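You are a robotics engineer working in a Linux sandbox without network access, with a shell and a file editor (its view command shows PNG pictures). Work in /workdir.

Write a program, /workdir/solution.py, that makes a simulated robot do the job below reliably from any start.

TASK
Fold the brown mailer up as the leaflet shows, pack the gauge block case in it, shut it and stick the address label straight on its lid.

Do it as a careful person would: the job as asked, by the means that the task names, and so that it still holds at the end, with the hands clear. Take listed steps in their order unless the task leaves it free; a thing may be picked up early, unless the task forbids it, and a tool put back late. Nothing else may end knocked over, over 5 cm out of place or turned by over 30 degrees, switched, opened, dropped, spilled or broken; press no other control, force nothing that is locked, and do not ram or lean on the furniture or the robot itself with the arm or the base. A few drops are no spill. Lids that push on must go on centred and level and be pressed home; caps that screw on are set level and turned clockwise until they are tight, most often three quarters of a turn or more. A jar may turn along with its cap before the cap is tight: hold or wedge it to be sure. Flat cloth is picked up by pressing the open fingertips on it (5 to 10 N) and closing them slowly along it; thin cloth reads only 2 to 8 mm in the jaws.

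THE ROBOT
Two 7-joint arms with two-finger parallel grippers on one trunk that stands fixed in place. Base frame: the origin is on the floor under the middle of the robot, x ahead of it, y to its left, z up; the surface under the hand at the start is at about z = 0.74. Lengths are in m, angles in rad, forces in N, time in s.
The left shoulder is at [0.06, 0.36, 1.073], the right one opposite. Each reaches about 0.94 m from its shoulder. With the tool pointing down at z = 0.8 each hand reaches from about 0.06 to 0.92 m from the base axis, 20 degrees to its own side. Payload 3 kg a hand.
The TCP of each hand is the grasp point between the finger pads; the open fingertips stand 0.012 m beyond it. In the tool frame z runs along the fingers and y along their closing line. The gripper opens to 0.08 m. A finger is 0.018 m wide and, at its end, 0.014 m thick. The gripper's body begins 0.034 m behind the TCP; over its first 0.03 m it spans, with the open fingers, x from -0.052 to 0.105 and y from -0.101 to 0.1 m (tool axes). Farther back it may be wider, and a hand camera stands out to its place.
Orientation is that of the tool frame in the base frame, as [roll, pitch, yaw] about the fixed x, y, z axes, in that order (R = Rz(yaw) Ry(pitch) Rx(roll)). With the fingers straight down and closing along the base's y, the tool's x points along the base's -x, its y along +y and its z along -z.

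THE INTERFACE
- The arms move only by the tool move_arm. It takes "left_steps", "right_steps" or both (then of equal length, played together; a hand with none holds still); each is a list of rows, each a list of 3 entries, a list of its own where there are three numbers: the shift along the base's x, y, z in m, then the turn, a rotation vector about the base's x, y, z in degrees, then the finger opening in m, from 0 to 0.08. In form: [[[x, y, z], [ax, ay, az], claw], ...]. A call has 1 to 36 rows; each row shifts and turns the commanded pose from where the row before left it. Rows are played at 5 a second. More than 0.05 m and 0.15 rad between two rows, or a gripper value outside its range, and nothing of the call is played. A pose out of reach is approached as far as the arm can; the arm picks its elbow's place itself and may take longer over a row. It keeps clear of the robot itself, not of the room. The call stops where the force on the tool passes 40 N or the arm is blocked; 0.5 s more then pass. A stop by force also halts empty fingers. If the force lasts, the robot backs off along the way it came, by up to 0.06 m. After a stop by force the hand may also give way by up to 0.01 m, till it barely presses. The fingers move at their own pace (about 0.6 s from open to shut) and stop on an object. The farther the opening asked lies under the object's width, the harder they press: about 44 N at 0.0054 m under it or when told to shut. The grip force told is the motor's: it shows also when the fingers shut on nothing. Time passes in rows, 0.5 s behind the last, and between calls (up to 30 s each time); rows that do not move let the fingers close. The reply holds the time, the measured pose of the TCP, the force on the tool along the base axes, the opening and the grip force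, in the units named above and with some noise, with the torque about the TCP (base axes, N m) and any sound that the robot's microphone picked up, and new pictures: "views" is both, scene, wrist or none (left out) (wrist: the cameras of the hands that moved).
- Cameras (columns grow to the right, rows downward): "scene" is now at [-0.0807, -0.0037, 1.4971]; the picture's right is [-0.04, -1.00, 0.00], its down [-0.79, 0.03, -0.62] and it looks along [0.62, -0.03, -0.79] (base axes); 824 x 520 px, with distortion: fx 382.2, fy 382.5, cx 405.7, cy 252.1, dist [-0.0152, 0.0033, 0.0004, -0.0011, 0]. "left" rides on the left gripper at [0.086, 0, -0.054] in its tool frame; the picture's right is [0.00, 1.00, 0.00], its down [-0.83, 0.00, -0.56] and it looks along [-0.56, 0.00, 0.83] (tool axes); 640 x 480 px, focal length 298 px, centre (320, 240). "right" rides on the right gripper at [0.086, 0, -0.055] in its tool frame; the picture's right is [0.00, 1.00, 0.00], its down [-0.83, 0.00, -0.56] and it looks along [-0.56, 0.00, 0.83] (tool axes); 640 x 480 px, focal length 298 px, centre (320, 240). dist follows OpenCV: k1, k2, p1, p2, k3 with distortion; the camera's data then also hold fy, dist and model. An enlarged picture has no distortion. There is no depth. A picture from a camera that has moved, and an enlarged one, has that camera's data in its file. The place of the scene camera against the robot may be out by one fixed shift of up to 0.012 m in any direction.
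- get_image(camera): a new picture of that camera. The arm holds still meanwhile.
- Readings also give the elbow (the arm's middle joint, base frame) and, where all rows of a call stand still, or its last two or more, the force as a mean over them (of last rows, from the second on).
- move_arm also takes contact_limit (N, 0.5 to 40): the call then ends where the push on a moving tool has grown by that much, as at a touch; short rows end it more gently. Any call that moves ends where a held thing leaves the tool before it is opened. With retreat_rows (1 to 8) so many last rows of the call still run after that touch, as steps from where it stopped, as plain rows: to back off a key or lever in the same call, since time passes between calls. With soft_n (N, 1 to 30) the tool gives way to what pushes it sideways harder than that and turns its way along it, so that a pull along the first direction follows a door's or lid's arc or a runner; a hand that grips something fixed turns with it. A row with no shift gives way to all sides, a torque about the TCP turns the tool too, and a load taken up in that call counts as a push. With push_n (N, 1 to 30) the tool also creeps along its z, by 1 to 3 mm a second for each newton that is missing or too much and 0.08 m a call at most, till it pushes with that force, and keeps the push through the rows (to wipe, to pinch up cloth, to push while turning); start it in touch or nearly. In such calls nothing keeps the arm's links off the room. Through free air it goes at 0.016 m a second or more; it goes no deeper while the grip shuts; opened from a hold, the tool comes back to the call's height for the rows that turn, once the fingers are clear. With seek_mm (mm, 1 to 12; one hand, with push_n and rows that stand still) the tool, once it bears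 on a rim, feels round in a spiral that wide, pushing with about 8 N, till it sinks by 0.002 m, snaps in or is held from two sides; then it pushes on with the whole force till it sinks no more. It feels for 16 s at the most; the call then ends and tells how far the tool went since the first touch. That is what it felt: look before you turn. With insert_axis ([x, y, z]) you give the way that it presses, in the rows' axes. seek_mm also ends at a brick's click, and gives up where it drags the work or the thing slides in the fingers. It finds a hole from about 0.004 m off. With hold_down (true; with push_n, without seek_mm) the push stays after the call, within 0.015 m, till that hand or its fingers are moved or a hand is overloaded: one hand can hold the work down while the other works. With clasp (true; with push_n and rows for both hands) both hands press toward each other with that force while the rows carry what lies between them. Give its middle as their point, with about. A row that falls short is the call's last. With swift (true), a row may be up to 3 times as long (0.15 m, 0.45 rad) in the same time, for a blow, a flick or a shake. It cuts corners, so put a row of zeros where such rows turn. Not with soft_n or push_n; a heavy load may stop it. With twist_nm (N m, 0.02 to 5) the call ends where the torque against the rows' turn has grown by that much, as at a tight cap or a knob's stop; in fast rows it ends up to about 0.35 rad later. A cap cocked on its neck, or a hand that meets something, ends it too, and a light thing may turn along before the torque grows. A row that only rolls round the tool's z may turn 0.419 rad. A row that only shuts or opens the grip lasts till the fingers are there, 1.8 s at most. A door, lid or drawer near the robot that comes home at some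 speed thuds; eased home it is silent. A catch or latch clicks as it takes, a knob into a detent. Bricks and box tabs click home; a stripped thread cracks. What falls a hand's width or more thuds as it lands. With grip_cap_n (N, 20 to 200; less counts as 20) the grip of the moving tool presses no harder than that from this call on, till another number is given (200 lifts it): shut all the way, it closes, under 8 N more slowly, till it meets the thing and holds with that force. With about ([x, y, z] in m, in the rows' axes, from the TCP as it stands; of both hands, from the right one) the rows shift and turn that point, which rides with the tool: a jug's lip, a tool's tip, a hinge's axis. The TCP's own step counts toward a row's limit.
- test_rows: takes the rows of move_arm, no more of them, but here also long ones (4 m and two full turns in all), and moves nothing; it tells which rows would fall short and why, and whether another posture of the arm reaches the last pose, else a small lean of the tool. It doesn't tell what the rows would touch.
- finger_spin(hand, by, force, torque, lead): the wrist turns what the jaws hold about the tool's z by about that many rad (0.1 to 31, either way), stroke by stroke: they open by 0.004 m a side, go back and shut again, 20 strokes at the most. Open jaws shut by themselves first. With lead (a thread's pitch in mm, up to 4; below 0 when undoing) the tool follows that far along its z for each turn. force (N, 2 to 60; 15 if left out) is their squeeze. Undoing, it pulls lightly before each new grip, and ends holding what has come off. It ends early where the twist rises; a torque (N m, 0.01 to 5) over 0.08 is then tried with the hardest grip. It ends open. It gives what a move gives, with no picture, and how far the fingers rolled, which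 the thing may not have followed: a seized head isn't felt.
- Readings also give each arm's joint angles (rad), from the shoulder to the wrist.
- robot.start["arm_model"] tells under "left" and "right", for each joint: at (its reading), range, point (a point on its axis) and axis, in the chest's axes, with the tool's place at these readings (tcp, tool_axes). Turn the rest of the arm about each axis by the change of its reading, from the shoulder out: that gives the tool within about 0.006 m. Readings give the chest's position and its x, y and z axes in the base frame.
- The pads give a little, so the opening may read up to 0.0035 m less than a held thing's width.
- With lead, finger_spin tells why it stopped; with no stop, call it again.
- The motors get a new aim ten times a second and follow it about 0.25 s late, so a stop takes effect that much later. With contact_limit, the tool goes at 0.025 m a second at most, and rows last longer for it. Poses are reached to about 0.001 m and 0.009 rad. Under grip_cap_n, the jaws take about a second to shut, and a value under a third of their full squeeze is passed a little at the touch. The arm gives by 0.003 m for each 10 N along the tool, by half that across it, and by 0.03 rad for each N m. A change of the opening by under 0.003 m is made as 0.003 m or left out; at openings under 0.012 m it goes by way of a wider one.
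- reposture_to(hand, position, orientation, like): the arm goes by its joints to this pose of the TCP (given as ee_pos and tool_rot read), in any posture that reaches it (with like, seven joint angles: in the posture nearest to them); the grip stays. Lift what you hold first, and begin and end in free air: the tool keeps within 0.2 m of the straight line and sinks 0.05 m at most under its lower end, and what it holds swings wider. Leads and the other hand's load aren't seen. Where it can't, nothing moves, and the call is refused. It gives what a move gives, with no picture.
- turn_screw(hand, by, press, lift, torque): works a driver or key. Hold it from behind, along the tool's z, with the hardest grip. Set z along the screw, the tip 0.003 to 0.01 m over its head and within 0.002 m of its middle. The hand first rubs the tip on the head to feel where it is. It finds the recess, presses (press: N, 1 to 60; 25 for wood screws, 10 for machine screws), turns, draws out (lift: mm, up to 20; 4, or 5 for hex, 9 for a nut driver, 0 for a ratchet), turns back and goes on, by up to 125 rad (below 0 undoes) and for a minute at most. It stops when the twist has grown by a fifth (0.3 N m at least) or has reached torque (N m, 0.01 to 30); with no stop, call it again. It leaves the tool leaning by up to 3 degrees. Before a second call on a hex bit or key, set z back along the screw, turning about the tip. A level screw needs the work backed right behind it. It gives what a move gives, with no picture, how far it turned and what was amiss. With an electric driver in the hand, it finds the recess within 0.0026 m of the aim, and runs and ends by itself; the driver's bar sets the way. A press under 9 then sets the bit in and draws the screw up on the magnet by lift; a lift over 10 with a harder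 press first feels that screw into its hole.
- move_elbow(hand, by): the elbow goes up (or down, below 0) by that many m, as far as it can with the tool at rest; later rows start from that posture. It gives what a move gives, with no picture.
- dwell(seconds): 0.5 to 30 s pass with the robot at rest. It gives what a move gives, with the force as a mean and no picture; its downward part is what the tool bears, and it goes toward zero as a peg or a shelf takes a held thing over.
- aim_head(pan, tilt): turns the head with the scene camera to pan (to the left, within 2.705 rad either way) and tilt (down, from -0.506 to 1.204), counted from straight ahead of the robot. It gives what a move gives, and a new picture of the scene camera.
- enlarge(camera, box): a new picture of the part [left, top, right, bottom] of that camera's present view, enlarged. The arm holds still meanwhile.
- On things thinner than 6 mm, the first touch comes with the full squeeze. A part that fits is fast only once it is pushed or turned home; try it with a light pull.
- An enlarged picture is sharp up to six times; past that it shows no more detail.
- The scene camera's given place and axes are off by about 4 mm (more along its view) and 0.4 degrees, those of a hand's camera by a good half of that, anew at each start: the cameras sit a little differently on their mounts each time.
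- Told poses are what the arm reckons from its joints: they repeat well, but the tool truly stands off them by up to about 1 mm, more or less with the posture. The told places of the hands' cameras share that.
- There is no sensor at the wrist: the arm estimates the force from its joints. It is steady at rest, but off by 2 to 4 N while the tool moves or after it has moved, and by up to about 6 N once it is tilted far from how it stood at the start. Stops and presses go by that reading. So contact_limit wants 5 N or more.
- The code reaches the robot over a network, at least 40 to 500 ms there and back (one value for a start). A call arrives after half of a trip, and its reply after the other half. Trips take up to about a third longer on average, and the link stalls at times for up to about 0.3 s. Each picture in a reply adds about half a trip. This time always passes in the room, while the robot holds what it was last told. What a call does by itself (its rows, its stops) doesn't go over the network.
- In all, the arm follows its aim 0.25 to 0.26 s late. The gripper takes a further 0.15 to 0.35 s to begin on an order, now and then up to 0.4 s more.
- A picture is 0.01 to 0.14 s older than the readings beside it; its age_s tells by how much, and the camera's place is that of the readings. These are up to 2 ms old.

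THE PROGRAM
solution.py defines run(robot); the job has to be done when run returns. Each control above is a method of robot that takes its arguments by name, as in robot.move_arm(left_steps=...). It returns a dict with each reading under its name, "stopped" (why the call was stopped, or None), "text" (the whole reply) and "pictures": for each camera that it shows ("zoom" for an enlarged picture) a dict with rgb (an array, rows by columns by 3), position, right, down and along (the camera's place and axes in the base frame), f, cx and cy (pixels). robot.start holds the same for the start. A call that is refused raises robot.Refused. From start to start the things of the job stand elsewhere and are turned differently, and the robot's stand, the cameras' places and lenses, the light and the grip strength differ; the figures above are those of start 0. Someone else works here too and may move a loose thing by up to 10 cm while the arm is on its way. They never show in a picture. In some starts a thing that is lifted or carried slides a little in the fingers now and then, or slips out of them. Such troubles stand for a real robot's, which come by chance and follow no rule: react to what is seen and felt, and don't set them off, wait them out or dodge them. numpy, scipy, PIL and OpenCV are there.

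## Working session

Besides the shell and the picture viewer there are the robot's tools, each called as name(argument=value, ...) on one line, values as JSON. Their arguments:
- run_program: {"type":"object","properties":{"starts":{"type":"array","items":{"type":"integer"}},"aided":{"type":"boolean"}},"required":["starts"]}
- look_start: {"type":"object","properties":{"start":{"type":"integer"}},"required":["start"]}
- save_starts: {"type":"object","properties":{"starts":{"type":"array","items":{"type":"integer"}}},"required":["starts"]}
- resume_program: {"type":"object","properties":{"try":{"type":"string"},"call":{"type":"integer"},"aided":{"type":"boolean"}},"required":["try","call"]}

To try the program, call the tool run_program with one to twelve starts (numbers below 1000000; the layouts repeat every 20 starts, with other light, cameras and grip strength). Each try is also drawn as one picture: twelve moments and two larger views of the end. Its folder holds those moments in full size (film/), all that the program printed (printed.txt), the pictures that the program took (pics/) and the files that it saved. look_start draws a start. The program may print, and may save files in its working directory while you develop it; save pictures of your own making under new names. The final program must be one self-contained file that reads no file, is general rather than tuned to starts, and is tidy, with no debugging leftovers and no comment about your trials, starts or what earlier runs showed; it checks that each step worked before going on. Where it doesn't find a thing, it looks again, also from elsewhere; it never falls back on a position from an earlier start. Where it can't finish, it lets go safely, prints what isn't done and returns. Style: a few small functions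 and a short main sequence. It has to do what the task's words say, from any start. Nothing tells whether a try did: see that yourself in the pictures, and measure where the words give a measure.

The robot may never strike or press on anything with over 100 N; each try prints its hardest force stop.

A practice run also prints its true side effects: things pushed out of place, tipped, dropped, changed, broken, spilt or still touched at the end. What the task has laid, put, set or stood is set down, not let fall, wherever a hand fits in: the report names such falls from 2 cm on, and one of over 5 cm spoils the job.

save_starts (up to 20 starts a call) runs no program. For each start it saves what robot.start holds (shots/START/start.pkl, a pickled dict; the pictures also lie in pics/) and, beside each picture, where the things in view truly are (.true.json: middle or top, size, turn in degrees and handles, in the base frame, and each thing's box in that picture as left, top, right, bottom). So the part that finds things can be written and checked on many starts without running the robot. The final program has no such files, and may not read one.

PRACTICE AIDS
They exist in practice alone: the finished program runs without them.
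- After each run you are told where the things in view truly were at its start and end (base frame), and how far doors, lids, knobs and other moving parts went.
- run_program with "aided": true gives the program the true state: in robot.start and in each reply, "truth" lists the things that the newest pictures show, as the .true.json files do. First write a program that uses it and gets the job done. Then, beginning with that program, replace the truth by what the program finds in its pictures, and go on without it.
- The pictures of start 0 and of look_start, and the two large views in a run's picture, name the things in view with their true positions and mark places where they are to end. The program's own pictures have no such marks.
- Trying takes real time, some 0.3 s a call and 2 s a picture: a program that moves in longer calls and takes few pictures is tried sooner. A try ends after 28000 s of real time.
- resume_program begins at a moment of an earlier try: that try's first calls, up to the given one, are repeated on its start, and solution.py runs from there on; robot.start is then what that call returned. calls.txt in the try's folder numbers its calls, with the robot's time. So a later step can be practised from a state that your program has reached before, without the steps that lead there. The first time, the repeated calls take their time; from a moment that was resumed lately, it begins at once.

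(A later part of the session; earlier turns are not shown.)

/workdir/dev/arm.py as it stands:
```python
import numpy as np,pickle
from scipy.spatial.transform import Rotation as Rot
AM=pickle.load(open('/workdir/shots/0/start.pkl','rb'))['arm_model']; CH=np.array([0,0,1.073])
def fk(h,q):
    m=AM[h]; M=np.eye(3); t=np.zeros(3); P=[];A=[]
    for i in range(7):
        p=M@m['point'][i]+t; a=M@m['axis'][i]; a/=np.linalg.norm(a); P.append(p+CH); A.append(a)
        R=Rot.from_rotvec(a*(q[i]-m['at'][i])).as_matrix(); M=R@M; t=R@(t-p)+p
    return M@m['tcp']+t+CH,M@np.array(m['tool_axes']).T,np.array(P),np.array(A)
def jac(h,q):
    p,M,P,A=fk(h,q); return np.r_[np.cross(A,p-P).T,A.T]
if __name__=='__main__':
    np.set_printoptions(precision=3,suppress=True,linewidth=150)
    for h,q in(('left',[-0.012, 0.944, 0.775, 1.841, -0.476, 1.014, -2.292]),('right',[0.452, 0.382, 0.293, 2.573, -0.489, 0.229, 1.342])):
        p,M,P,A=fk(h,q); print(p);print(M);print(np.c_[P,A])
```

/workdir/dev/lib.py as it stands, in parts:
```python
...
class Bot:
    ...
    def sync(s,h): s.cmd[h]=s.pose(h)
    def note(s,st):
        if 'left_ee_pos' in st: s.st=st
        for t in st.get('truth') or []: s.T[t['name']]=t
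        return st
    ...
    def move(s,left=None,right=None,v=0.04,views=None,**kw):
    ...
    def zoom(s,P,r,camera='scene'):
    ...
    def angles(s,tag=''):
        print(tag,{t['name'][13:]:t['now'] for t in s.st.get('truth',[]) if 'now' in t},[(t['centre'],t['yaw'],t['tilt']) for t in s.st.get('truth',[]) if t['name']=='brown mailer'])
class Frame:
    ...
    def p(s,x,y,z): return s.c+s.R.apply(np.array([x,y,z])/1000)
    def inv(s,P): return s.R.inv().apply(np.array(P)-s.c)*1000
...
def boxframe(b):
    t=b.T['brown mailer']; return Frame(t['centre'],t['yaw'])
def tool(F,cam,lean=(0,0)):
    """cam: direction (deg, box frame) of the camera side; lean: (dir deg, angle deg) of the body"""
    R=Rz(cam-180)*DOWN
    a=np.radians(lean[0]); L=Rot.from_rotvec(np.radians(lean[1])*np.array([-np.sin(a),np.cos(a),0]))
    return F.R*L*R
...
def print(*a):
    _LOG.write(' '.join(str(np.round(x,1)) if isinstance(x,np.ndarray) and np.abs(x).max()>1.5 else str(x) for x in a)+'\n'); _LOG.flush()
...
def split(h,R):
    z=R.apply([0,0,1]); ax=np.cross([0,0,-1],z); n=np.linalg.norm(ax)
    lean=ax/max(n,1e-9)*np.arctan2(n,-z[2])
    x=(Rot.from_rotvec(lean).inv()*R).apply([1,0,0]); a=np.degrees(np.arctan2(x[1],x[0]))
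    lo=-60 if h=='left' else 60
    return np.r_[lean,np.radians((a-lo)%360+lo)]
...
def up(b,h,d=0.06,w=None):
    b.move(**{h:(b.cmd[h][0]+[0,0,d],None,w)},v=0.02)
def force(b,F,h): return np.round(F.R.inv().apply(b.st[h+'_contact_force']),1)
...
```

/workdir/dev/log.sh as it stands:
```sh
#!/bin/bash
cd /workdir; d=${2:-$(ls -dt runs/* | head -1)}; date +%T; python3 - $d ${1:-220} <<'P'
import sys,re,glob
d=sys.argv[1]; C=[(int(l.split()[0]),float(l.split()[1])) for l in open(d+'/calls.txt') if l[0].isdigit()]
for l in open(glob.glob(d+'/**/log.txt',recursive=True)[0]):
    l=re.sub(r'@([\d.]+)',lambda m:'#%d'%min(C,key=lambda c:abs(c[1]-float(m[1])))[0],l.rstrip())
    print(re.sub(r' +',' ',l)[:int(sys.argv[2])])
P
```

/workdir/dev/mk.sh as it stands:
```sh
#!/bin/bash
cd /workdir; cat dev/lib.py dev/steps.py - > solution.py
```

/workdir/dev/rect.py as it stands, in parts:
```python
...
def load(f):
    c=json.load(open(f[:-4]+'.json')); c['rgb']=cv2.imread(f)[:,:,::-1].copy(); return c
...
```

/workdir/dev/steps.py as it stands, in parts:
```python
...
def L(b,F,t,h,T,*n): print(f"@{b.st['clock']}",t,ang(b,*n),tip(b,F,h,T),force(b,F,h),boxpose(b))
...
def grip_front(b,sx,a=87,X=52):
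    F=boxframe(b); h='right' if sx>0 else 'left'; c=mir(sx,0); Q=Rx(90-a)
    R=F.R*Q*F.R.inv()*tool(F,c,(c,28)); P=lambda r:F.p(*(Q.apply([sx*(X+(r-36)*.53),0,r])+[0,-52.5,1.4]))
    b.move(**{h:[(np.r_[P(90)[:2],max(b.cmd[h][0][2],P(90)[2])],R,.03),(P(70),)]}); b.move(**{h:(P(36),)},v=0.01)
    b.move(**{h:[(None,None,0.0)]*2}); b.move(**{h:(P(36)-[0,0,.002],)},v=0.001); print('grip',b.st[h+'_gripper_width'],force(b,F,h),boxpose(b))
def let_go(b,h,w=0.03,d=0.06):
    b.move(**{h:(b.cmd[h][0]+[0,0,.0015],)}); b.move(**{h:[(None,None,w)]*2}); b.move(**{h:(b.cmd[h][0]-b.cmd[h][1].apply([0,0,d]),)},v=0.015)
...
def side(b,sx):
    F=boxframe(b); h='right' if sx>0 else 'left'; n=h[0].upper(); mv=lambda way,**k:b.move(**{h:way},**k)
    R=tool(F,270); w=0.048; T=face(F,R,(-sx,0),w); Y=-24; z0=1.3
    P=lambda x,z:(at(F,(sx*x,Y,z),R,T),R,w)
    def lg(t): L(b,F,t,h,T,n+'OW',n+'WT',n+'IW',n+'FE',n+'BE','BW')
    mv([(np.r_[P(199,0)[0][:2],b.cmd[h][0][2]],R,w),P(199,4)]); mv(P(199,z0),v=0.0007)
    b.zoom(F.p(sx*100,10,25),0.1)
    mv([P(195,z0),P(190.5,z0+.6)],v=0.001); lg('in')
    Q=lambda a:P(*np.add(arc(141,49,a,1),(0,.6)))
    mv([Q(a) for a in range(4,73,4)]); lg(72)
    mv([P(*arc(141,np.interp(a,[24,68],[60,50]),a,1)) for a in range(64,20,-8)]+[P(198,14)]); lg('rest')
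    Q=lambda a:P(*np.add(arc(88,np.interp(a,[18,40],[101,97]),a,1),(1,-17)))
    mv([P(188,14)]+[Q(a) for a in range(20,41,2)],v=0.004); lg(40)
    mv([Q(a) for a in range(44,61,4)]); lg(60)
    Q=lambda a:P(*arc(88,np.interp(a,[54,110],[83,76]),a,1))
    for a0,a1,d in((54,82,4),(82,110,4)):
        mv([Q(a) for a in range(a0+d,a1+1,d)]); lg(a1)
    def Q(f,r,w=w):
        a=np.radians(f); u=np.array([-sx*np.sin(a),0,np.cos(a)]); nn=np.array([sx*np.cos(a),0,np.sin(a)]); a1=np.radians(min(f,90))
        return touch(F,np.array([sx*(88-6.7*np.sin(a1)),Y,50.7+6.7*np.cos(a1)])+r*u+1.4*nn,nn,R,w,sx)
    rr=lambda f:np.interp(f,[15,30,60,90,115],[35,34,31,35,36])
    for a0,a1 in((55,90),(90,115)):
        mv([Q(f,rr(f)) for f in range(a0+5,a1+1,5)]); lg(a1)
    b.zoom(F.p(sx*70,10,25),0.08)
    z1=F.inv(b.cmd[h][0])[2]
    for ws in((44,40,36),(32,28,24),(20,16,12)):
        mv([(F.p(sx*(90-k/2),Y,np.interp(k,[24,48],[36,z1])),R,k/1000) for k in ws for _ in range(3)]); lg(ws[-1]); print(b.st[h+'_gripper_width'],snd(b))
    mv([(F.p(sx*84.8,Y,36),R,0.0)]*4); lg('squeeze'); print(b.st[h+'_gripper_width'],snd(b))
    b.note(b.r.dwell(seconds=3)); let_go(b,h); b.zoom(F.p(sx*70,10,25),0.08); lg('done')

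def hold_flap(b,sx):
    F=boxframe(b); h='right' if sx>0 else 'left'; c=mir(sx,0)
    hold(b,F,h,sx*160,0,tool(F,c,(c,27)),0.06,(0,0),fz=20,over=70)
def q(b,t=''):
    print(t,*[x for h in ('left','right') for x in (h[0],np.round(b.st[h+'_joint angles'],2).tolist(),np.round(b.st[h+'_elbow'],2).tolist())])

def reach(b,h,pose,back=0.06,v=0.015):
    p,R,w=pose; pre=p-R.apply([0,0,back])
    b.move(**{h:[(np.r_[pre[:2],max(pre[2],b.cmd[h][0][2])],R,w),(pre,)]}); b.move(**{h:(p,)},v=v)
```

View /workdir/dev/m.png

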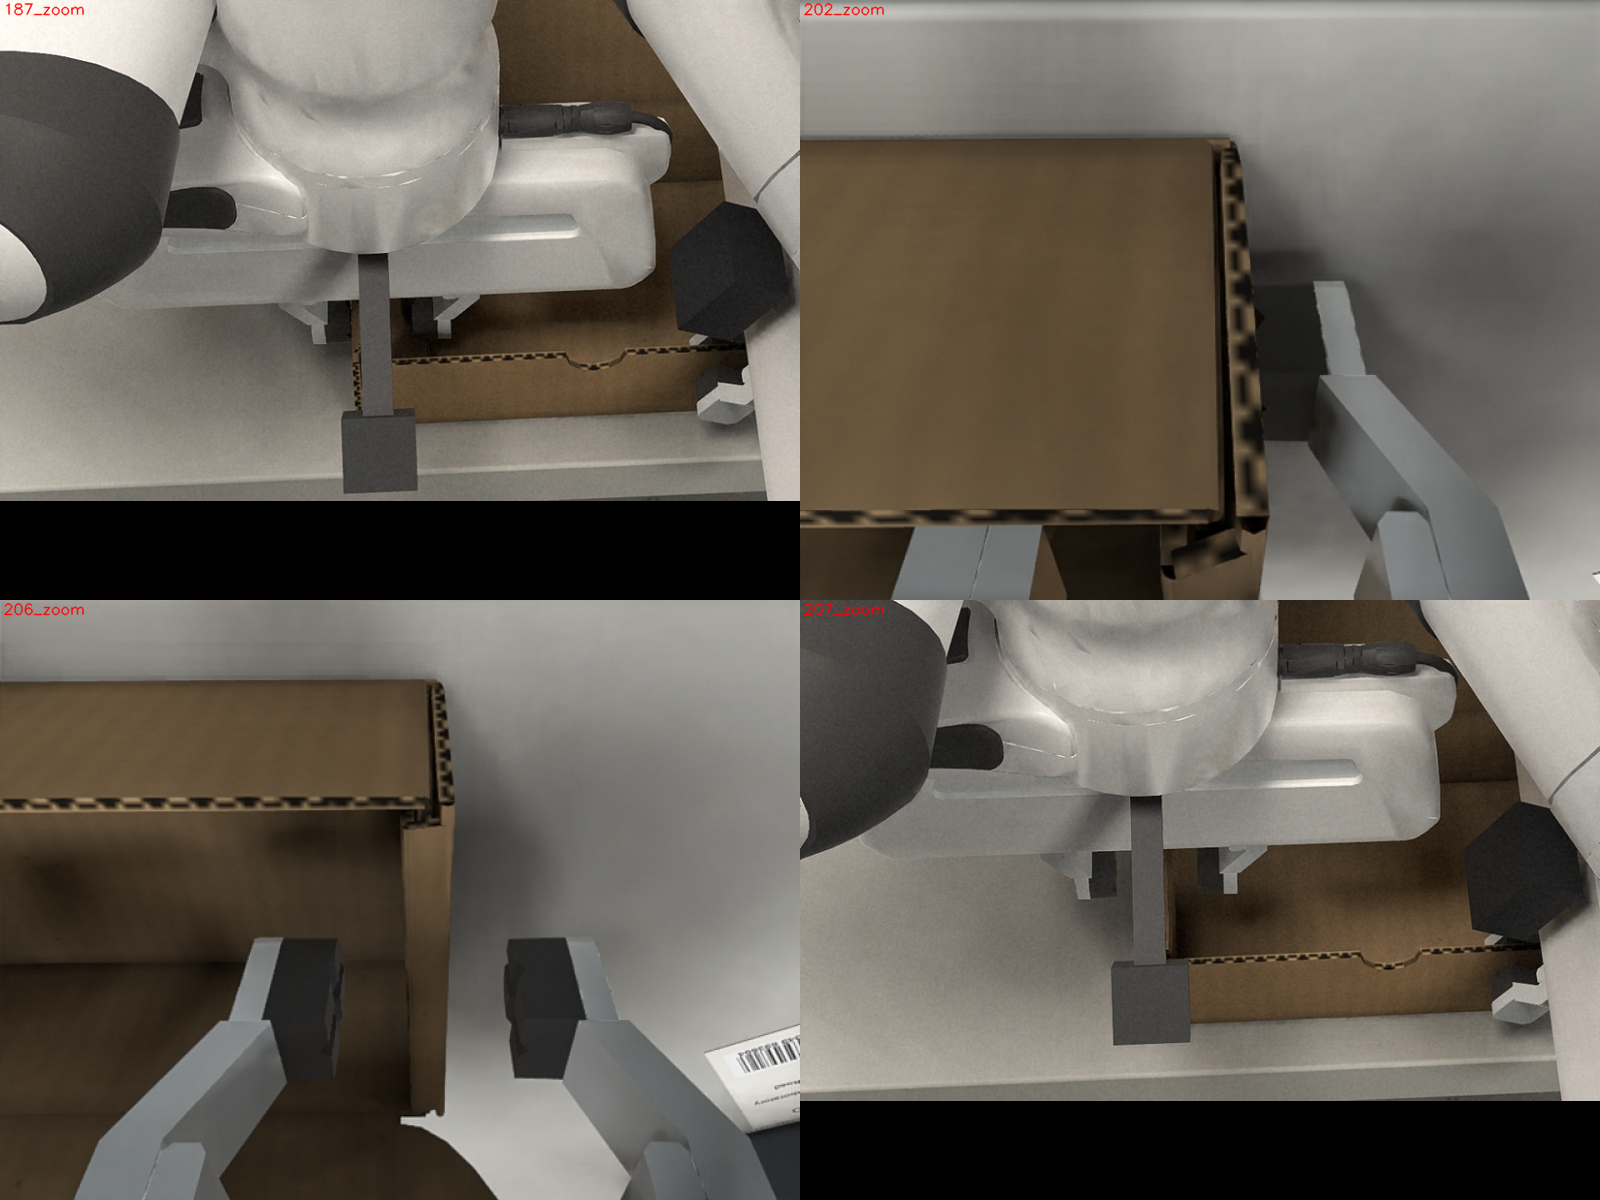

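```bash
cd /workdir; cat >> dev/lib.py <<'E'
_note=Bot.note
def note2(s,st):
    for l in st.get('text','').split('\n'):
        if l and not l.startswith(('clock','left_','right_','chest','head','left joints','right joints','stopped')): print('   >>',l[:160])
    return _note(s,st)
Bot.note=note2
E
dev/mk.sh <<'E'
def run(robot):
    b=Bot(robot); b.strict=False; z=lambda:(b.zoom(np.array([.38,-.0,.76]),0.1),b.angles())
    z(); F=boxframe(b); b.w['right']=0; h='left'; sx=-1; Y=-24; R=tool(F,270); n='L'
    def lg(t): L(b,F,t,h,(0,0,12),n+'OW',n+'WT',n+'IW',n+'FE',n+'BE','BW'); print(b.st[h+'_gripper_width'],b.st[h+'_finger_force'],force(b,F,'right'))
    b.w[h]=0.013
    for i in range(3):
        b.move(left=(b.cmd[h][0]+[0,0,.0007],)); lg('up')
    for w in (16,20,24,30):
        b.move(left=[(None,None,w/1000)]*2); lg(w)
    up(b,h,.06); lg('done')
    P=lambda z:(F.p(-84.6,20,z+12),R,0.0)
    b.move(left=[P(70),P(56)]); 
    for zz in (52,50,48,46,44): b.move(left=P(zz),v=0.001); lg(zz)
    up(b,h,.06); lg('done')
E
```

```text
(no output)
```

resume_program(try="048_start0", call=159, aided=true)

```text
start 0: the program ran to its end; ended at 370 s after 17 calls; force stops 0; side effects: mailer front is still touched; mailer left dust is still touched; mailer left side is still touched; mailer left inner is still touched; picture: runs/049_start0/film.png
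truly, at the start (base frame, m): brown mailer middle [0.465, -0.039, 0.741], turned -104.0 degrees; gauge block case middle [0.558, -0.265, 0.752], turned -106.0 degrees; brown mailer inside top [0.469, -0.04, 0.743], turned -104.0 degrees; address label middle [0.559, 0.198, 0.815], turned -59.0 degrees; label feeder middle [0.596, 0.221, 0.777], turned -59.0 degrees; brown mailer left inner wall middle [0.506, 0.124, 0.741], turned to 0.0 degrees (shut 90.0, open 0.0); brown mailer right wall top middle [0.43, -0.176, 0.741], turned to 0.0 degrees (shut 90.0, open 0.0); brown mailer right inner wall middle [0.424, -0.202, 0.741], turned to 0.0 degrees (shut 90.0, open 0.0); brown mailer right back ear middle [0.512, -0.162, 0.741], turned to 0.0 degrees (shut 90.0, open 0.0); brown mailer left wall top middle [0.499, 0.097, 0.741], turned to 0.0 degrees (shut 90.0, open 0.0); brown mailer right outer wall middle [0.437, -0.149, 0.741], turned to -0.0 degrees (shut 90.0, open 0.0); brown mailer left outer wall middle [0.492, 0.07, 0.741], turned to -0.0 degrees (shut 90.0, open 0.0); small round plug gauge middle [0.48, -0.407, 0.786], turned -90.0 degrees; brown mailer right lid wing middle [0.591, -0.169, 0.741], turned to 0.0 degrees (shut 90.0, open 0.0); brown mailer left back ear middle [0.564, 0.046, 0.741], turned to 0.0 degrees (shut 90.0, open 0.0); brown mailer right front ear middle [0.365, -0.125, 0.741], turned to -0.0 degrees (shut 90.0, open 0.0)
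truly, at the end (base frame, m): brown mailer middle [0.374, -0.049, 0.764], turned -89.0 degrees; brown mailer inside top [0.378, -0.049, 0.766], turned -89.0 degrees; address label middle [0.506, 0.189, 0.741], turned -58.0 degrees; brown mailer left wall top middle [0.371, 0.022, 0.833], turned to 75.2 degrees (shut 90.0, open 0.0); brown mailer left back ear middle [0.405, 0.028, 0.81], turned to 89.4 degrees (shut 90.0, open 0.0); brown mailer left inner wall middle [0.372, 0.024, 0.809], turned to 103.7 degrees (shut 90.0, open 0.0); brown mailer left outer wall middle [0.372, 0.031, 0.809], turned to 89.6 degrees (shut 90.0, open 0.0); brown mailer right front ear middle [0.344, -0.138, 0.766], turned to 88.9 degrees (shut 90.0, open 0.0); brown mailer front wall middle [0.321, -0.055, 0.785], turned to 89.4 degrees (shut 90.0, open 0.0); brown mailer left front ear middle [0.342, 0.028, 0.805], turned to 89.4 degrees (shut 90.0, open 0.0); brown mailer right outer wall middle [0.375, -0.16, 0.744], turned to 13.6 degrees (shut 90.0, open 0.0); brown mailer right back ear middle [0.406, -0.138, 0.771], turned to 89.8 degrees (shut 90.0, open 0.0); brown mailer back wall middle [0.428, -0.055, 0.791], turned to 84.0 degrees (shut 90.0, open 0.0); brown mailer right wall top middle [0.375, -0.188, 0.744], turned to -0.3 degrees (shut 90.0, open 0.0); brown mailer lid middle [0.442, -0.072, 0.863], turned to -10.5 degrees (shut 90.0, open 0.0); brown mailer right inner wall middle [0.375, -0.215, 0.744], turned to 0.6 degrees (shut 90.0, open 0.0)
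truly, parts that move: brown mailer left inner wall turns from 90 (shut) to 0 (open) degrees: 0 at the start, 0 to 132.4 on the way, 103.7 at the end; brown mailer right wall top turns from 90 (shut) to 0 (open) degrees: 0 at the start, -0.3 to 0 on the way, -0.3 at the end; brown mailer right inner wall turns from 90 (shut) to 0 (open) degrees: 0 at the start, 0 to 0.6 on the way, 0.6 at the end; brown mailer right back ear turns from 90 (shut) to 0 (open) degrees: 0 at the start, 0 to 89.9 on the way, 89.8 at the end; brown mailer left wall top turns from 90 (shut) to 0 (open) degrees: 0 at the start, 0 to 87.5 on the way, 75.2 at the end; brown mailer right outer wall turns from 90 (shut) to 0 (open) degrees: -0 at the start, -0 to 13.6 on the way, 13.6 at the end; brown mailer left outer wall turns from 90 (shut) to 0 (open) degrees: -0 at the start, -0 to 90.6 on the way, 89.6 at the end; brown mailer right lid wing turns from 90 (shut) to 0 (open) degrees: 0 at the start, 0 to 0 on the way, 0 at the end
```

```bash
cd /workdir; dev/log.sh
```

```text
15:25:46
 >> taken
 >> 5.88 times; it has an f, cx and cy of its own
 BW=83 FW=88 LFE=90 LIW=105 LLW=0 LOW=90 LWT=74 L=1 RBE=90 RFE=89 RIW=1 ROW=0 TF=1 ([0.372, -0.059, 0.741], -90.0, 0)
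 >> heard: click, click
#162 up LOW=90.5 LWT=81.3 LIW=98.3 LFE=90.1 LBE=None BW=83.0 [-83.5 -22.9 6.6] [-3.5 2. 21.7] ([0.372, -0.059, 0.741], -90.0, 0)
0.0132 0.0 [ 0.1 -0.9 1.1]
#163 up LOW=90.5 LWT=87.5 LIW=93.1 LFE=90.0 LBE=None BW=87.2 [-83.8 -23.2 6.1] [-1.8 1.7 20.4] ([0.372, -0.059, 0.741], -90.0, 0)
0.0132 0.0 [-0.5 0.3 -0.9]
#164 up LOW=90.5 LWT=87.5 LIW=93.1 LFE=90.0 LBE=None BW=87.4 [-83.8 -23.3 6.1] [-2.4 2.1 17.4] ([0.372, -0.059, 0.741], -90.0, 0)
0.0132 0.1 [-0.8 0.3 -0.9]
#165 16 LOW=89.4 LWT=86.0 LIW=93.1 LFE=89.4 LBE=None BW=88.0 [-83.8 -23.4 6.6] [-1.4 -0.2 1. ] ([0.372, -0.059, 0.742], -90.0, 0)
0.016 0.1 [-0.9 -0.3 -0.8]
#166 20 LOW=89.4 LWT=86.0 LIW=93.1 LFE=89.4 LBE=None BW=88.0 [-83.8 -23.4 6.6] [-1.4 -0.4 1.4] ([0.372, -0.059, 0.742], -90.0, 0)
0.02 0.0 [-0.7 -0.2 -0.8]
#167 24 LOW=89.4 LWT=86.0 LIW=93.1 LFE=89.4 LBE=None BW=88.0 [-83.8 -23.4 6.6] [-1.4 -0.2 1.3] ([0.372, -0.059, 0.742], -90.0, 0)
0.024 0.1 [-0.6 -0.3 -0.8]
#168 30 LOW=89.4 LWT=86.0 LIW=93.1 LFE=89.4 LBE=None BW=88.0 [-83.8 -23.4 6.6] [-1.6 -0.4 1.4] ([0.372, -0.059, 0.742], -90.0, 0)
0.0304 0.0 [-0.8 -0.3 -0.8]
#169 done LOW=89.4 LWT=86.0 LIW=93.1 LFE=89.4 LBE=None BW=88.0 [-84.8 -23.6 60.5] [-1.3 -0.1 0.5] ([0.372, -0.059, 0.742], -90.0, 0)
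0.0304 0.1 [-0.8 -0.2 -0.9]
#171 52 LOW=90.2 LWT=85.8 LIW=94.8 LFE=89.7 LBE=None BW=84.6 [-84.2 18.8 46.7] [-2.7 -2.4 13.4] ([0.373, -0.059, 0.742], -90.0, 0)
0.0084 28.7 [-1. 0.8 -0.8]
#172 50 LOW=90.5 LWT=85.8 LIW=94.8 LFE=90.0 LBE=None BW=84.5 [-83.9 18.8 46.6] [-3.4 -2.4 18.6] ([0.373, -0.059, 0.742], -90.0, 0)
0.0084 29.5 [-0.6 0.4 -0.9]
#173 48 LOW=90.5 LWT=85.8 LIW=94.8 LFE=90.0 LBE=None BW=84.5 [-83.9 18.8 46.6] [-5.5 -2.9 24. ] ([0.373, -0.059, 0.741], -90.0, 0)
0.0084 29.0 [-0.4 0.8 -1. ]
#174 46 LOW=90.5 LWT=85.8 LIW=94.8 LFE=90.0 LBE=None BW=84.5 [-83.8 18.9 46.5] [-6.6 -2.9 28.6] ([0.373, -0.059, 0.741], -90.0, 0)
0.0084 29.2 [ 0.2 0.5 -1. ]
#175 44 LOW=90.5 LWT=85.8 LIW=94.8 LFE=90.0 LBE=None BW=84.5 [-83.8 19. 45.7] [-7.9 -4. 34.2] ([0.373, -0.059, 0.741], -90.0, 0)
0.0084 29.7 [ 0.4 -0.1 -1. ]
#176 done LOW=89.6 LWT=75.2 LIW=103.7 LFE=89.4 LBE=None BW=84.0 [-82.1 16.8 89.4] [ 9.3 -4.4 -12.9] ([0.374, -0.049, 0.764], -89.0, 14)
0.0092 22.3 [-8.1 3.9 22.5]
```

```bash
cd /workdir; python3 - <<'E'
s=open('dev/steps.py').read()
a=s.index("    z1=F.inv(b.cmd[h][0])[2]"); e=s.index("def hold_flap")
s=s[:a]+'''    z1=F.inv(b.cmd[h][0])[2]
    for ws in((44,40,36),(32,28,24)):
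        mv([(F.p(sx*(90-k/2),Y,np.interp(k,[24,48],[36,z1])),R,k/1000) for k in ws for _ in range(3)]); lg(ws[-1])
    seat(b,sx)
def sure(b,**k):
    for i in range(4):
        st=b.move(**k)
        if not st['stopped']: return st
def seat(b,sx):
    F=boxframe(b); h='right' if sx>0 else 'left'; n=h[0].upper(); Y=-24; R=tool(F,270); mv=lambda way,**k:sure(b,**{h:way},**k)
    def lg(t): L(b,F,t,h,(0,0,12),n+'OW',n+'WT',n+'IW',n+'FE',n+'BE','BW'); print(b.st[h+'_gripper_width'],b.st[h+'_finger_force'])
    mv([(F.p(sx*85,Y,25),R)],v=0.003)
    for w in (16,10): mv([(None,None,w/1000)]*4); lg(w)
    for i in range(3):
        mv([(F.p(sx*85,Y,12),R)],v=0.001); lg('press')
        if 'click' in b.st['text']: break
        mv([(None,None,0.0)]*4,grip_cap_n=20); lg('cap')
        mv([(None,None,0.013)]*4); lg('open')
        mv([(F.p(sx*84.5,Y,11),R)],v=0.001); lg('again')
        if 'click' in b.st['text']: break
    mv([(F.p(sx*84.5,Y,22),R)],v=0.003,grip_cap_n=200); let_go(b,h); lg('done')
'''+s[e:]
s=s.replace("""    for l in st.get""","""    for l in st.get""")
open('dev/steps.py','w').write(s)
s=open('dev/lib.py').read()
s=s.replace("'right joints','stopped')): print","'right joints','stopped','taken')) and 'times; it has' not in l: print")
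open('dev/lib.py','w').write(s)
E
dev/mk.sh <<'E'
def run(robot):
    b=Bot(robot); z=lambda:(b.zoom(np.array([.38,-.06,.78]),0.17),b.angles())
    z(); F=boxframe(b); b.w['right']=0; b.w['left']=0.024
    seat(b,-1); up(b,'left',.06); let_go(b,'right'); up(b,'right',.05); q(b)
    print(robot.start.keys())
    for h,s in(('left',1),('right',-1)):
        b.move(**{h:(np.array([.38,s*.3,1.0]),)})
    z()
    for h,s,like in(('left',1,[-0.6,1.0,1.0,2.3,-1.2,1.2,1.8]),('right',-1,[-0.6,1.0,1.0,2.3,-1.2,1.2,1.8])):
        try:
            R=tool(F,270); b.note(robot.reposture_to(hand=h,position=[.38,s*.3,1.0],orientation=R.as_euler('xyz').tolist(),like=like)); b.sync(h)
        except robot.Refused as e: print('refused',e)
        q(b)
    z()
E
```

```text
(no output)
```

```bash
cd /workdir; python3 - <<'E'
import sys; sys.path.insert(0,'dev')
from arm import *
np.set_printoptions(precision=3,suppress=True,linewidth=170)
for h in AM:
    print(h); m=AM[h]
    for k in m: print(k,np.array(m[k]).round(3).tolist())
E
```

```text
left
at [0.199, -0.059, 0.088, 2.262, 0.006, 0.937, 0.282]
range [[-2.862, 2.862], [-1.728, 1.728], [-2.862, 2.862], [0.105, 3.037], [-2.862, 2.862], [-0.576, 3.124], [-3.648, 2.077]]
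point [[0.06, 0.36, 0.0], [0.06, 0.36, 0.0], [0.042, 0.364, 0.316], [0.121, 0.34, 0.32], [0.465, 0.24, 0.16], [0.465, 0.24, 0.16], [0.549, 0.216, 0.053]]
axis [[0.0, 0.0, -1.0], [0.197, 0.98, 0.0], [0.058, -0.012, -0.998], [0.282, 0.959, 0.005], [-0.774, 0.225, 0.592], [0.279, 0.96, 0.0], [-0.001, 0.0, 1.0]]Traceback (most recent call last):
  File "<stdin>", line 6, in <module>
numpy._core._exceptions._UFuncOutputCastingError: Cannot cast ufunc 'multiply' output from dtype('float64') to dtype('bool') with casting rule 'same_kind'
```

```bash
cd /workdir; cat >> dev/lib.py <<'E'
AM=pickle.load(open('/workdir/shots/0/start.pkl','rb'))['arm_model'] if 0 else None
E
python3 - <<'E'
import sys; sys.path.insert(0,'/workdir/dev')
from arm import *
for h in ('left','right'):
    m=AM[h]; print(h,{k:np.array(m[k]).round(3).tolist() for k in m if k in('at','range','tcp','tool_axes','axis','point')})
print({k:v for k,v in AM.items() if k not in('left','right')})
E
```

```text
left {'at': [0.199, -0.059, 0.088, 2.262, 0.006, 0.937, 0.282], 'range': [[-2.862, 2.862], [-1.728, 1.728], [-2.862, 2.862], [0.105, 3.037], [-2.862, 2.862], [-0.576, 3.124], [-3.648, 2.077]], 'point': [[0.06, 0.36, 0.0], [0.06, 0.36, 0.0], [0.042, 0.364, 0.316], [0.121, 0.34, 0.32], [0.465, 0.24, 0.16], [0.465, 0.24, 0.16], [0.549, 0.216, 0.053]], 'axis': [[0.0, 0.0, -1.0], [0.197, 0.98, 0.0], [0.058, -0.012, -0.998], [0.282, 0.959, 0.005], [-0.774, 0.225, 0.592], [0.279, 0.96, 0.0], [-0.001, 0.0, 1.0]], 'tcp': [0.549, 0.216, -0.047], 'tool_axes': [[-1.0, 0.0, -0.001], [0.0, 1.0, -0.0], [0.001, -0.0, -1.0]]}
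right {'at': [0.208, -0.289, 0.154, 2.446, 0.053, 0.983, 0.328], 'range': [[-2.862, 2.862], [-1.728, 1.728], [-2.862, 2.862], [0.105, 3.037], [-2.862, 2.862], [-0.576, 3.124], [-3.648, 2.077]], 'point': [[0.06, -0.36, 0.0], [0.06, -0.36, 0.0], [-0.028, -0.379, 0.303], [0.046, -0.35, 0.326], [0.39, -0.229, 0.181], [0.39, -0.229, 0.181], [0.473, -0.2, 0.074]], 'axis': [[0.0, 0.0, 1.0], [-0.207, 0.978, 0.0], [-0.279, -0.059, 0.958], [-0.349, 0.936, -0.044], [0.788, 0.267, -0.555], [-0.321, 0.947, 0.001], [-0.001, 0.0, -1.0]], 'tcp': [0.473, -0.2, -0.026], 'tool_axes': [[-1.0, 0.001, 0.001], [0.001, 1.0, 0.0], [-0.001, 0.0, -1.0]]}
{}
```

```bash
cd /workdir; python3 - <<'E'
s=open('dev/lib.py').read()
s=s[:s.index("AM=pickle.load")]
s+='''
from scipy.optimize import least_squares
AM=%r
def fk(h,q):
    m=AM[h]; M=np.eye(3); t=np.zeros(3); P=[]; CH=np.array([0,0,1.073])
    for i in range(7):
        p=M@m['point'][i]+t; a=M@m['axis'][i]; P.append(p+CH)
        R=Rot.from_rotvec(a/np.linalg.norm(a)*(q[i]-m['at'][i])).as_matrix(); M=R@M; t=R@(t-p)+p
    return M@m['tcp']+t+CH,Rot.from_matrix(M@np.array(m['tool_axes']).T),np.array(P)
def ik(h,p,R,elbow=(0.2,0.6,1.22),seed=None):
    e=np.array(elbow)*[1,1 if h=='left' else -1,1]; lo,hi=np.array(AM[h]['range']).T
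    def f(q):
        a,B,P=fk(h,q); return np.r_[100*(a-p),30*(B*R.inv()).as_rotvec(),P[3]-e]
    S=[least_squares(f,s,bounds=(lo+.05,hi-.05)) for s in ([seed] if seed is not None else [[-.9,.9,1.3,2.3,-.9,1.2,q7] for q7 in(-2.5,-.8,1.)])]
    r=min(S,key=lambda r:r.cost); return r.x,np.abs(r.fun[:6]).max()
def posture(b,h,p,R,**k):
    qq,e=ik(h,np.array(p),R,**k)
    b.note(b.r.reposture_to(hand=h,position=list(map(float,p)),orientation=R.as_euler('xyz').tolist(),like=qq.tolist())); b.sync(h)
'''
import pickle
AM=pickle.load(open('/workdir/shots/0/start.pkl','rb'))['arm_model']
import numpy as np
s=s.replace('AM=%r','AM='+repr({h:{k:np.array(v).tolist() for k,v in m.items() if k in('at','range','tcp','tool_axes','axis','point')} for h,m in AM.items()}))
open('dev/lib.py','w').write(s)
E
cd dev; cat > tmp.py <<'E'
import os; os.chdir('/tmp')
exec(open('/workdir/dev/lib.py').read()); import builtins; P=builtins.print
np.set_printoptions(precision=2)
for bx in (0.30,0.375,0.47):
  F=Frame((bx,-0.06),-90); P('box x',bx)
  for nm,h,p,R in [('gripF','left',F.p(-52,-52,37),tool(F,180,(180,28))),('gripF','right',F.p(52,-52,37),tool(F,0,(0,28))),
     ('side0','left',F.p(-230,-24,14),tool(F,270)),('side1','left',F.p(-85,-24,14),tool(F,270)),('side1','right',F.p(85,-24,14),tool(F,270)),
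     ('back0','right',F.p(10,260,40),tool(F,90)),('back1','right',F.p(0,60,200),tool(F,90,(90,35))),('back2','right',F.p(0,30,30),tool(F,90,(90,35))),
     ('ear0','right',F.p(90,60,30),tool(F,355,(355,33))),('ear1','right',F.p(70,30,30),tool(F,270,(270,33)))]:
    for el in((0.2,0.6,1.22),(0.15,0.5,1.35)):
        qq,e=ik(h,p,R,el); P(nm,h[0],qq,round(e,2),fk(h,qq)[2][3],end=' | ')
    P()
E
python3 tmp.py
```

```text
box x 0.3
gripF l [-0.63  1.28  1.09  2.61 -2.16  0.65  0.62] 0.0 [0.36 0.48 1.13] | gripF l [-0.23  0.8   0.9   2.49 -2.34  0.21  1.19] 0.0 [0.33 0.36 1.26] | 
gripF r [-1.02  1.11  0.98  2.83 -2.23  0.49  0.4 ] 0.0 [ 0.28 -0.58  1.17] | gripF r [-0.6   0.72  0.91  2.69 -2.65  0.14  1.22] 0.0 [ 0.3  -0.45  1.28] | 
side0 l [-1.03  1.09  1.15  2.83 -1.82  0.99  1.77] 0.0 [0.28 0.58 1.19] | side0 l [-0.69  0.63  0.97  2.81 -1.68  0.51  1.87] 0.0 [0.28 0.45 1.3 ] | 
side1 l [-0.52  1.22  1.19  2.53 -1.67  1.07  1.97] 0.0 [0.37 0.45 1.15] | side1 l [-0.16  0.7   0.9   2.54 -1.37  0.54  1.94] 0.0 [0.31 0.33 1.28] | 
side1 r [-0.94  1.13  1.16  2.79 -1.8   1.02  1.82] 0.0 [ 0.3  -0.56  1.18] | side1 r [-0.6   0.65  0.97  2.77 -1.63  0.52  1.9 ] 0.0 [ 0.29 -0.43  1.3 ] | 
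back0 r [-0.58  1.21  1.17  1.98 -1.37  1.08 -1.86] 0.0 [ 0.36 -0.46  1.15] | back0 r [-0.24  0.79  0.75  2.03 -0.88  0.68 -2.05] 0.0 [ 0.33 -0.37  1.25] | 
back1 r [-0.78  1.07  1.54  2.25 -0.57  1.39 -1.9 ] 0.0 [ 0.32 -0.5   1.22] | back1 r [-0.72  0.55  1.4   2.29 -0.13  1.23 -2.28] 0.0 [ 0.25 -0.41  1.34] | 
back2 r [-0.61  1.2   1.15  2.3  -0.86  1.11 -1.89] 0.0 [ 0.35 -0.47  1.16] | back2 r [-0.26  0.72  0.87  2.36 -0.26  0.83 -2.3 ] 0.0 [ 0.32 -0.36  1.27] | 
ear0 r [-1.07  1.08  0.9   2.63 -1.99  0.25  0.11] 0.0 [ 0.26 -0.59  1.18] | ear0 r [-0.66  0.73  0.83  2.88 -0.17 -0.35 -1.31] 0.0 [ 0.3  -0.47  1.27] | 
ear1 r [-0.95  1.38  1.16  2.87 -2.45  1.52  2.03] 0.0 [ 0.31 -0.57  1.1 ] | ear1 r [-0.11  0.38  0.78  2.75 -2.16  0.68 -3.6 ] 0.0 [ 0.24 -0.32  1.35] | 
box x 0.375
gripF l [-0.66  1.26  1.08  2.48 -1.97  0.57  0.38] 0.0 [0.35 0.49 1.13] | gripF l [-0.29  0.84  0.83  2.4  -2.04  0.13  0.76] 0.0 [0.34 0.38 1.24] | 
gripF r [-1.01  1.11  1.    2.69 -1.97  0.43  0.14] 0.0 [ 0.28 -0.58  1.17] | gripF r [-0.65  0.78  0.82  2.58 -2.2   0.06  0.63] 0.0 [ 0.31 -0.47  1.26] | 
side0 l [-1.01  1.1   1.16  2.67 -1.7   0.97  1.6 ] 0.0 [0.28 0.57 1.19] | side0 l [-0.66  0.64  0.91  2.67 -1.49  0.5   1.62] 0.0 [0.28 0.45 1.3 ] | 
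side1 l [-0.54  1.22  1.18  2.4  -1.6   1.06  1.79] 0.0 [0.36 0.45 1.15] | side1 l [-0.19  0.73  0.85  2.42 -1.25  0.56  1.71] 0.0 [0.32 0.35 1.27] | 
side1 r [-0.93  1.13  1.17  2.63 -1.69  0.99  1.65] 0.0 [ 0.3  -0.55  1.18] | side1 r [-0.58  0.66  0.91  2.63 -1.45  0.51  1.65] 0.0 [ 0.29 -0.43  1.29] | 
back0 r [-0.47  1.25  1.13  1.73 -1.29  1.11 -2.02] 0.0 [ 0.37 -0.43  1.14] | back0 r [-0.15  0.88  0.67  1.77 -0.77  0.76 -2.22] 0.0 [ 0.35 -0.35  1.22] | 
back1 r [-0.67  1.08  1.45  2.02 -0.59  1.5  -2.  ] 0.0 [ 0.33 -0.47  1.21] | back1 r [-0.51  0.59  1.16  2.05 -0.16  1.34 -2.35] 0.0 [ 0.28 -0.39  1.32] | 
back2 r [-0.55  1.22  1.14  2.09 -0.8   1.22 -2.01] 0.0 [ 0.36 -0.46  1.15] | back2 r [-0.21  0.79  0.79  2.13 -0.26  0.98 -2.37] 0.0 [ 0.33 -0.36  1.26] | 
ear0 r [-1.02  1.1   0.93  2.5  -1.62  0.25 -0.23] 0.0 [ 0.28 -0.58  1.17] | ear0 r [-0.7   0.76  0.92  2.69  0.08 -0.16 -1.53] 0.0 [ 0.3  -0.47  1.27] | 
ear1 r [-0.88  1.18  1.19  2.69 -2.33  1.25  2.03] 0.0 [ 0.31 -0.55  1.17] | ear1 r [ 0.29  0.36  0.27  2.56 -2.21  0.47 -3.6 ] 0.0 [ 0.23 -0.29  1.34] | 
box x 0.47
gripF l [-0.64  1.26  1.08  2.3  -1.7   0.51  0.07] 0.0 [0.35 0.49 1.13] | gripF l [-0.07  0.69  0.68  2.47 -0.23 -0.13 -0.9 ] 0.0 [0.31 0.33 1.28] | 
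gripF r [-0.96  1.13  1.02  2.5  -1.62  0.41 -0.19] 0.0 [ 0.29 -0.57  1.17] | gripF r [-0.5   0.65  0.84  2.68 -0.09 -0.12 -1.27] 0.0 [ 0.3  -0.42  1.29] | 
side0 l [-0.93  1.13  1.15  2.44 -1.57  0.97  1.41] 0.0 [0.3  0.56 1.18] | side0 l [-0.57  0.68  0.83  2.46 -1.24  0.51  1.32] 0.0 [0.3  0.44 1.28] | 
side1 l [-0.52  1.23  1.16  2.19 -1.51  1.05  1.57] 0.0 [0.37 0.45 1.15] | side1 l [-0.17  0.78  0.78  2.22 -1.08  0.59  1.44] 0.0 [0.33 0.35 1.26] | 
side1 r [-0.86  1.15  1.16  2.4  -1.57  0.99  1.45] 0.0 [ 0.31 -0.54  1.17] | side1 r [-0.51  0.7   0.82  2.43 -1.22  0.53  1.35] 0.0 [ 0.3  -0.43  1.28] | 
back0 r [-0.27  1.34  1.07  1.3  -1.18  1.17 -2.25] 0.0 [ 0.38 -0.37  1.11] | back0 r [-0.    1.06  0.57  1.34 -0.63  0.92 -2.43] 0.0 [ 0.37 -0.32  1.17] | 
back1 r [-0.49  1.12  1.34  1.65 -0.6   1.65 -2.14] 0.0 [ 0.36 -0.43  1.19] | back1 r [-0.25  0.71  0.89  1.68 -0.18  1.5  -2.43] 0.0 [ 0.31 -0.36  1.28] | 
back2 r [-0.44  1.27  1.11  1.76 -0.75  1.37 -2.16] 0.0 [ 0.37 -0.43  1.13] | back2 r [-0.12  0.9   0.69  1.8  -0.26  1.17 -2.46] 0.0 [ 0.35 -0.34  1.22] | 
ear0 r [-0.92  1.14  0.96  2.3  -1.19  0.3  -0.6 ] 0.0 [ 0.3  -0.56  1.16] | ear0 r [-0.56  0.76  0.84  2.4   0.38  0.07 -1.77] 0.0 [ 0.31 -0.44  1.26] | 
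ear1 r [-0.84  1.17  1.16  2.45 -2.27  1.09  1.88] 0.0 [ 0.32 -0.53  1.17] | ear1 r [-0.69  0.93  1.06  2.43 -2.2   0.9   2.03] 0.0 [ 0.32 -0.48  1.23] | 
```

```bash
cd /workdir; cat >> dev/steps.py <<'E'
def ready(b,h,cam,lean=(0,0),X=230,Y=-20,w=None):
    F=boxframe(b); s=1 if h=='right' else -1
    b.move(**{h:[(np.r_[b.cmd[h][0][:2],max(b.cmd[h][0][2],0.97)],None,w),(F.p(s*X,Y,260),)]})
    posture(b,h,F.p(s*X,Y,260),tool(F,cam,lean),elbow=(0.2,0.58,1.25))
E
dev/mk.sh <<'E'
def run(robot):
    b=Bot(robot); z=lambda:(b.zoom(np.array([.38,-.06,.78]),0.17),b.angles())
    z(); F=boxframe(b); b.w['right']=0; b.w['left']=0.024
    seat(b,-1); up(b,'left',.06); let_go(b,'right'); q(b)
    ready(b,'left',180,(180,28)); ready(b,'right',270); q(b); z()
    grip_front(b,-1,88); side(b,1); up(b,'right',.06); let_go(b,'left'); q(b)
    ready(b,'left',180); ready(b,'right',0); z()
E
```

```text
(no output)
```

resume_program(try="042_start0", call=144, aided=true)

```text
start 0: the program crashed; ended at 365 s after 24 calls; force stops 0; side effects: mailer front is still touched; picture: runs/050_start0/film.png
truly, at the start (base frame, m): brown mailer middle [0.465, -0.039, 0.741], turned -104.0 degrees; gauge block case middle [0.558, -0.265, 0.752], turned -106.0 degrees; brown mailer inside top [0.469, -0.04, 0.743], turned -104.0 degrees; address label middle [0.559, 0.198, 0.815], turned -59.0 degrees; label feeder middle [0.596, 0.221, 0.777], turned -59.0 degrees; brown mailer left inner wall middle [0.506, 0.124, 0.741], turned to 0.0 degrees (shut 90.0, open 0.0); brown mailer right wall top middle [0.43, -0.176, 0.741], turned to 0.0 degrees (shut 90.0, open 0.0); brown mailer right inner wall middle [0.424, -0.202, 0.741], turned to 0.0 degrees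 (shut 90.0, open 0.0); brown mailer right back ear middle [0.512, -0.162, 0.741], turned to 0.0 degrees (shut 90.0, open 0.0); brown mailer left wall top middle [0.499, 0.097, 0.741], turned to 0.0 degrees (shut 90.0, open 0.0); brown mailer right outer wall middle [0.437, -0.149, 0.741], turned to -0.0 degrees (shut 90.0, open 0.0); brown mailer left outer wall middle [0.492, 0.07, 0.741], turned to -0.0 degrees (shut 90.0, open 0.0); small round plug gauge middle [0.48, -0.407, 0.786], turned -90.0 degrees; brown mailer right lid wing middle [0.591, -0.169, 0.741], turned to 0.0 degrees (shut 90.0, open 0.0); brown mailer left back ear middle [0.564, 0.046, 0.741], turned to 0.0 degrees (shut 90.0, open 0.0); brown mailer right front ear middle [0.365, -0.125, 0.741], turned to -0.0 degrees (shut 90.0, open 0.0)
truly, at the end (base frame, m): brown mailer middle [0.372, -0.059, 0.742], turned -90.0 degrees; brown mailer inside top [0.376, -0.059, 0.743], turned -90.0 degrees; address label middle [0.506, 0.189, 0.741], turned -58.0 degrees; brown mailer right front ear middle [0.342, -0.144, 0.765], turned to 88.9 degrees (shut 90.0, open 0.0); brown mailer front wall middle [0.319, -0.059, 0.766], turned to 88.1 degrees (shut 90.0, open 0.0); brown mailer left inner wall middle [0.372, 0.035, 0.792], turned to 75.0 degrees (shut 90.0, open 0.0); brown mailer left wall top middle [0.372, 0.059, 0.784], turned to 40.6 degrees (shut 90.0, open 0.0); brown mailer left front ear middle [0.341, 0.026, 0.766], turned to 89.4 degrees (shut 90.0, open 0.0); brown mailer left outer wall middle [0.372, 0.044, 0.761], turned to 52.3 degrees (shut 90.0, open 0.0); brown mailer right outer wall middle [0.373, -0.172, 0.742], turned to 0.4 degrees (shut 90.0, open 0.0); brown mailer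 left lid wing middle [0.438, 0.036, 0.842], turned to 0.1 degrees (shut 90.0, open 0.0); brown mailer right back ear middle [0.406, -0.144, 0.768], turned to 89.8 degrees (shut 90.0, open 0.0); brown mailer back wall middle [0.428, -0.059, 0.766], turned to 81.9 degrees (shut 90.0, open 0.0); brown mailer lid middle [0.438, -0.059, 0.841], turned to 0.7 degrees (shut 90.0, open 0.0); brown mailer right inner wall middle [0.373, -0.227, 0.742], turned to 0.6 degrees (shut 90.0, open 0.0); brown mailer tuck flap middle [0.447, -0.059, 0.912], turned to 0.9 degrees (shut 90.0, open 0.0)
truly, parts that move: brown mailer left inner wall turns from 90 (shut) to 0 (open) degrees: 0 at the start, 0 to 132.4 on the way, 75 at the end; brown mailer right wall top turns from 90 (shut) to 0 (open) degrees: 0 at the start, 0 to 0 on the way, 0 at the end; brown mailer right inner wall turns from 90 (shut) to 0 (open) degrees: 0 at the start, 0 to 0.6 on the way, 0.6 at the end; brown mailer right back ear turns from 90 (shut) to 0 (open) degrees: 0 at the start, 0 to 89.9 on the way, 89.8 at the end; brown mailer left wall top turns from 90 (shut) to 0 (open) degrees: 0 at the start, 0 to 72.2 on the way, 40.6 at the end; brown mailer right outer wall turns from 90 (shut) to 0 (open) degrees: -0 at the start, -0 to 0.4 on the way, 0.4 at the end; brown mailer left outer wall turns from 90 (shut) to 0 (open) degrees: -0 at the start, -0 to 90.6 on the way, 52.3 at the end; brown mailer right lid wing turns from 90 (shut) to 0 (open) degrees: 0 at the start, 0 to 0 on the way, 0 at the end
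Traceback (most recent call last):
  File "solution.py", line 359, in run
    seat(b,-1); up(b,'left',.06); let_go(b,'right'); q(b)
                ~~^^^^^^^^^^^^^^
  File "solution.py", line 135, in up
    b.move(**{h:(b.cmd[h][0]+[0,0,d],None,w)},v=0.02)
    ~~~~~~^^^^^^^^^^^^^^^^^^^^^^^^^^^^^^^^^^^^^^^^^^^
  File "solution.py", line 61, in move
    if why: q(s); raise SystemError('blocked')
                  ^^^^^^^^^^^^^^^^^^^^^^^^^^^^
SystemError: blocked
```

```bash
cd /workdir; dev/log.sh 170
```

```text
15:30:59
 BW=81 FW=88 LFE=90 LIW=132 LLW=0 LOW=90 LWT=19 L=1 RBE=90 RFE=89 RIW=1 ROW=0 TF=1 ([0.372, -0.06, 0.741], -90.0, 0)
#148 16 LOW=90.6 LWT=47.9 LIW=124.3 LFE=90.3 LBE=None BW=81.7 [-85.7 -24.5 11.6] [ 1. -0.3 2.1] ([0.372, -0.058, 0.741], -90.0, 0)
0.016 1.7
STOPPED stopped in row 4 (left hand): the held thing left the tool; the commanded pose is now the
#151 10 LOW=90.5 LWT=57.2 LIW=120.5 LFE=90.0 LBE=None BW=81.8 [-85.7 -23.9 11.3] [-1. -0.7 0.9] ([0.372, -0.059, 0.742], -90.0, 0)
0.0104 2.6
#152 press LOW=89.9 LWT=68.3 LIW=109.3 LFE=89.5 LBE=None BW=81.8 [-85. -23.2 8.1] [-8.8 -2.3 23.9] ([0.372, -0.059, 0.742], -90.0, 0)
0.0112 6.1
#153 cap LOW=90.1 LWT=69.4 LIW=110.7 LFE=89.6 LBE=None BW=82.0 [-85.6 -23.3 8.2] [-8.9 0.4 24.6] ([0.372, -0.059, 0.742], -90.0, 0)
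0.0088 28.9
#154 open LOW=89.9 LWT=65.7 LIW=111.3 LFE=89.5 LBE=None BW=82.1 [-85.7 -23.3 8.7] [-0.2 -0.3 2.6] ([0.372, -0.059, 0.741], -90.0, 0)
0.0132 0.7
#155 again LOW=90.6 LWT=69.3 LIW=107.0 LFE=91.8 LBE=None BW=82.1 [-84. -23.2 7.8] [-7.9 0.1 23.7] ([0.372, -0.059, 0.741], -90.0, 0)
0.0128 0.1
#156 press LOW=90.6 LWT=69.4 LIW=107.0 LFE=91.8 LBE=None BW=82.1 [-83.9 -23.2 7.8] [-7.7 0. 24.4] ([0.372, -0.059, 0.741], -90.0, 0)
0.0128 0.0
#157 cap LOW=89.9 LWT=72.2 LIW=108.0 LFE=89.5 LBE=None BW=82.2 [-85.5 -23.4 7.8] [-9.8 0. 21.7] ([0.372, -0.059, 0.742], -90.0, 0)
0.0092 19.9
#158 open LOW=89.8 LWT=67.9 LIW=109.1 LFE=89.5 LBE=None BW=82.3 [-85.7 -23.4 8.3] [-0.8 0.7 2.1] ([0.372, -0.059, 0.741], -90.0, 0)
0.0132 0.5
#159 again LOW=90.6 LWT=69.5 LIW=107.2 LFE=91.6 LBE=None BW=82.3 [-83.5 -23.2 8. ] [-8.1 -1.2 24.5] ([0.372, -0.059, 0.741], -90.0, 0)
0.0132 0.6
#160 press LOW=90.5 LWT=69.4 LIW=107.2 LFE=90.9 LBE=None BW=82.3 [-83.6 -23.2 8. ] [-3.4 1.8 20.8] ([0.372, -0.059, 0.741], -90.0, 0)
0.0132 0.0
#161 cap LOW=89.8 LWT=70.5 LIW=107.7 LFE=89.5 LBE=None BW=82.2 [-84.8 -23.4 7.9] [-6.4 1.6 20.3] ([0.372, -0.059, 0.741], -90.0, 0)
0.0104 20.0
#162 open LOW=89.7 LWT=67.0 LIW=109.5 LFE=89.5 LBE=None BW=82.2 [-85.4 -23.3 8.4] [0.8 0.4 1.5] ([0.372, -0.059, 0.741], -90.0, 0)
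0.0132 0.5
#163 again LOW=90.6 LWT=69.4 LIW=106.5 LFE=91.9 LBE=None BW=82.2 [-83.6 -23.2 8. ] [-6.4 -0.4 21. ] ([0.372, -0.059, 0.741], -90.0, 0)
0.0132 0.3
#167 done LOW=52.3 LWT=40.6 LIW=75.1 LFE=89.4 LBE=None BW=82.0 [-84. -23.4 71.6] [-0.7 0.7 0.8] ([0.372, -0.059, 0.742], -90.0, 0)
0.0304 0.0
 >> left hand out of reach, approached as far as the arm can: row 2 (row 2: the arm would meet the other arm; short by 0.02 m and 0.0 rad)
OFF left [ 0.0001 -0.0007 -0.0404] 0.1 ['left hand out of reach, approached as far as the arm can: row 2 (row 2: the arm would meet the other arm; short by 0.02 m and 0.0
 l [-0.68, 1.26, 1.45, 2.46, -1.46, 1.26, 1.75] [0.35, 0.49, 1.16] r [1.84, 0.48, -0.96, 2.73, 2.06, 0.7, -2.58] [0.08, -0.16, 1.33]
```

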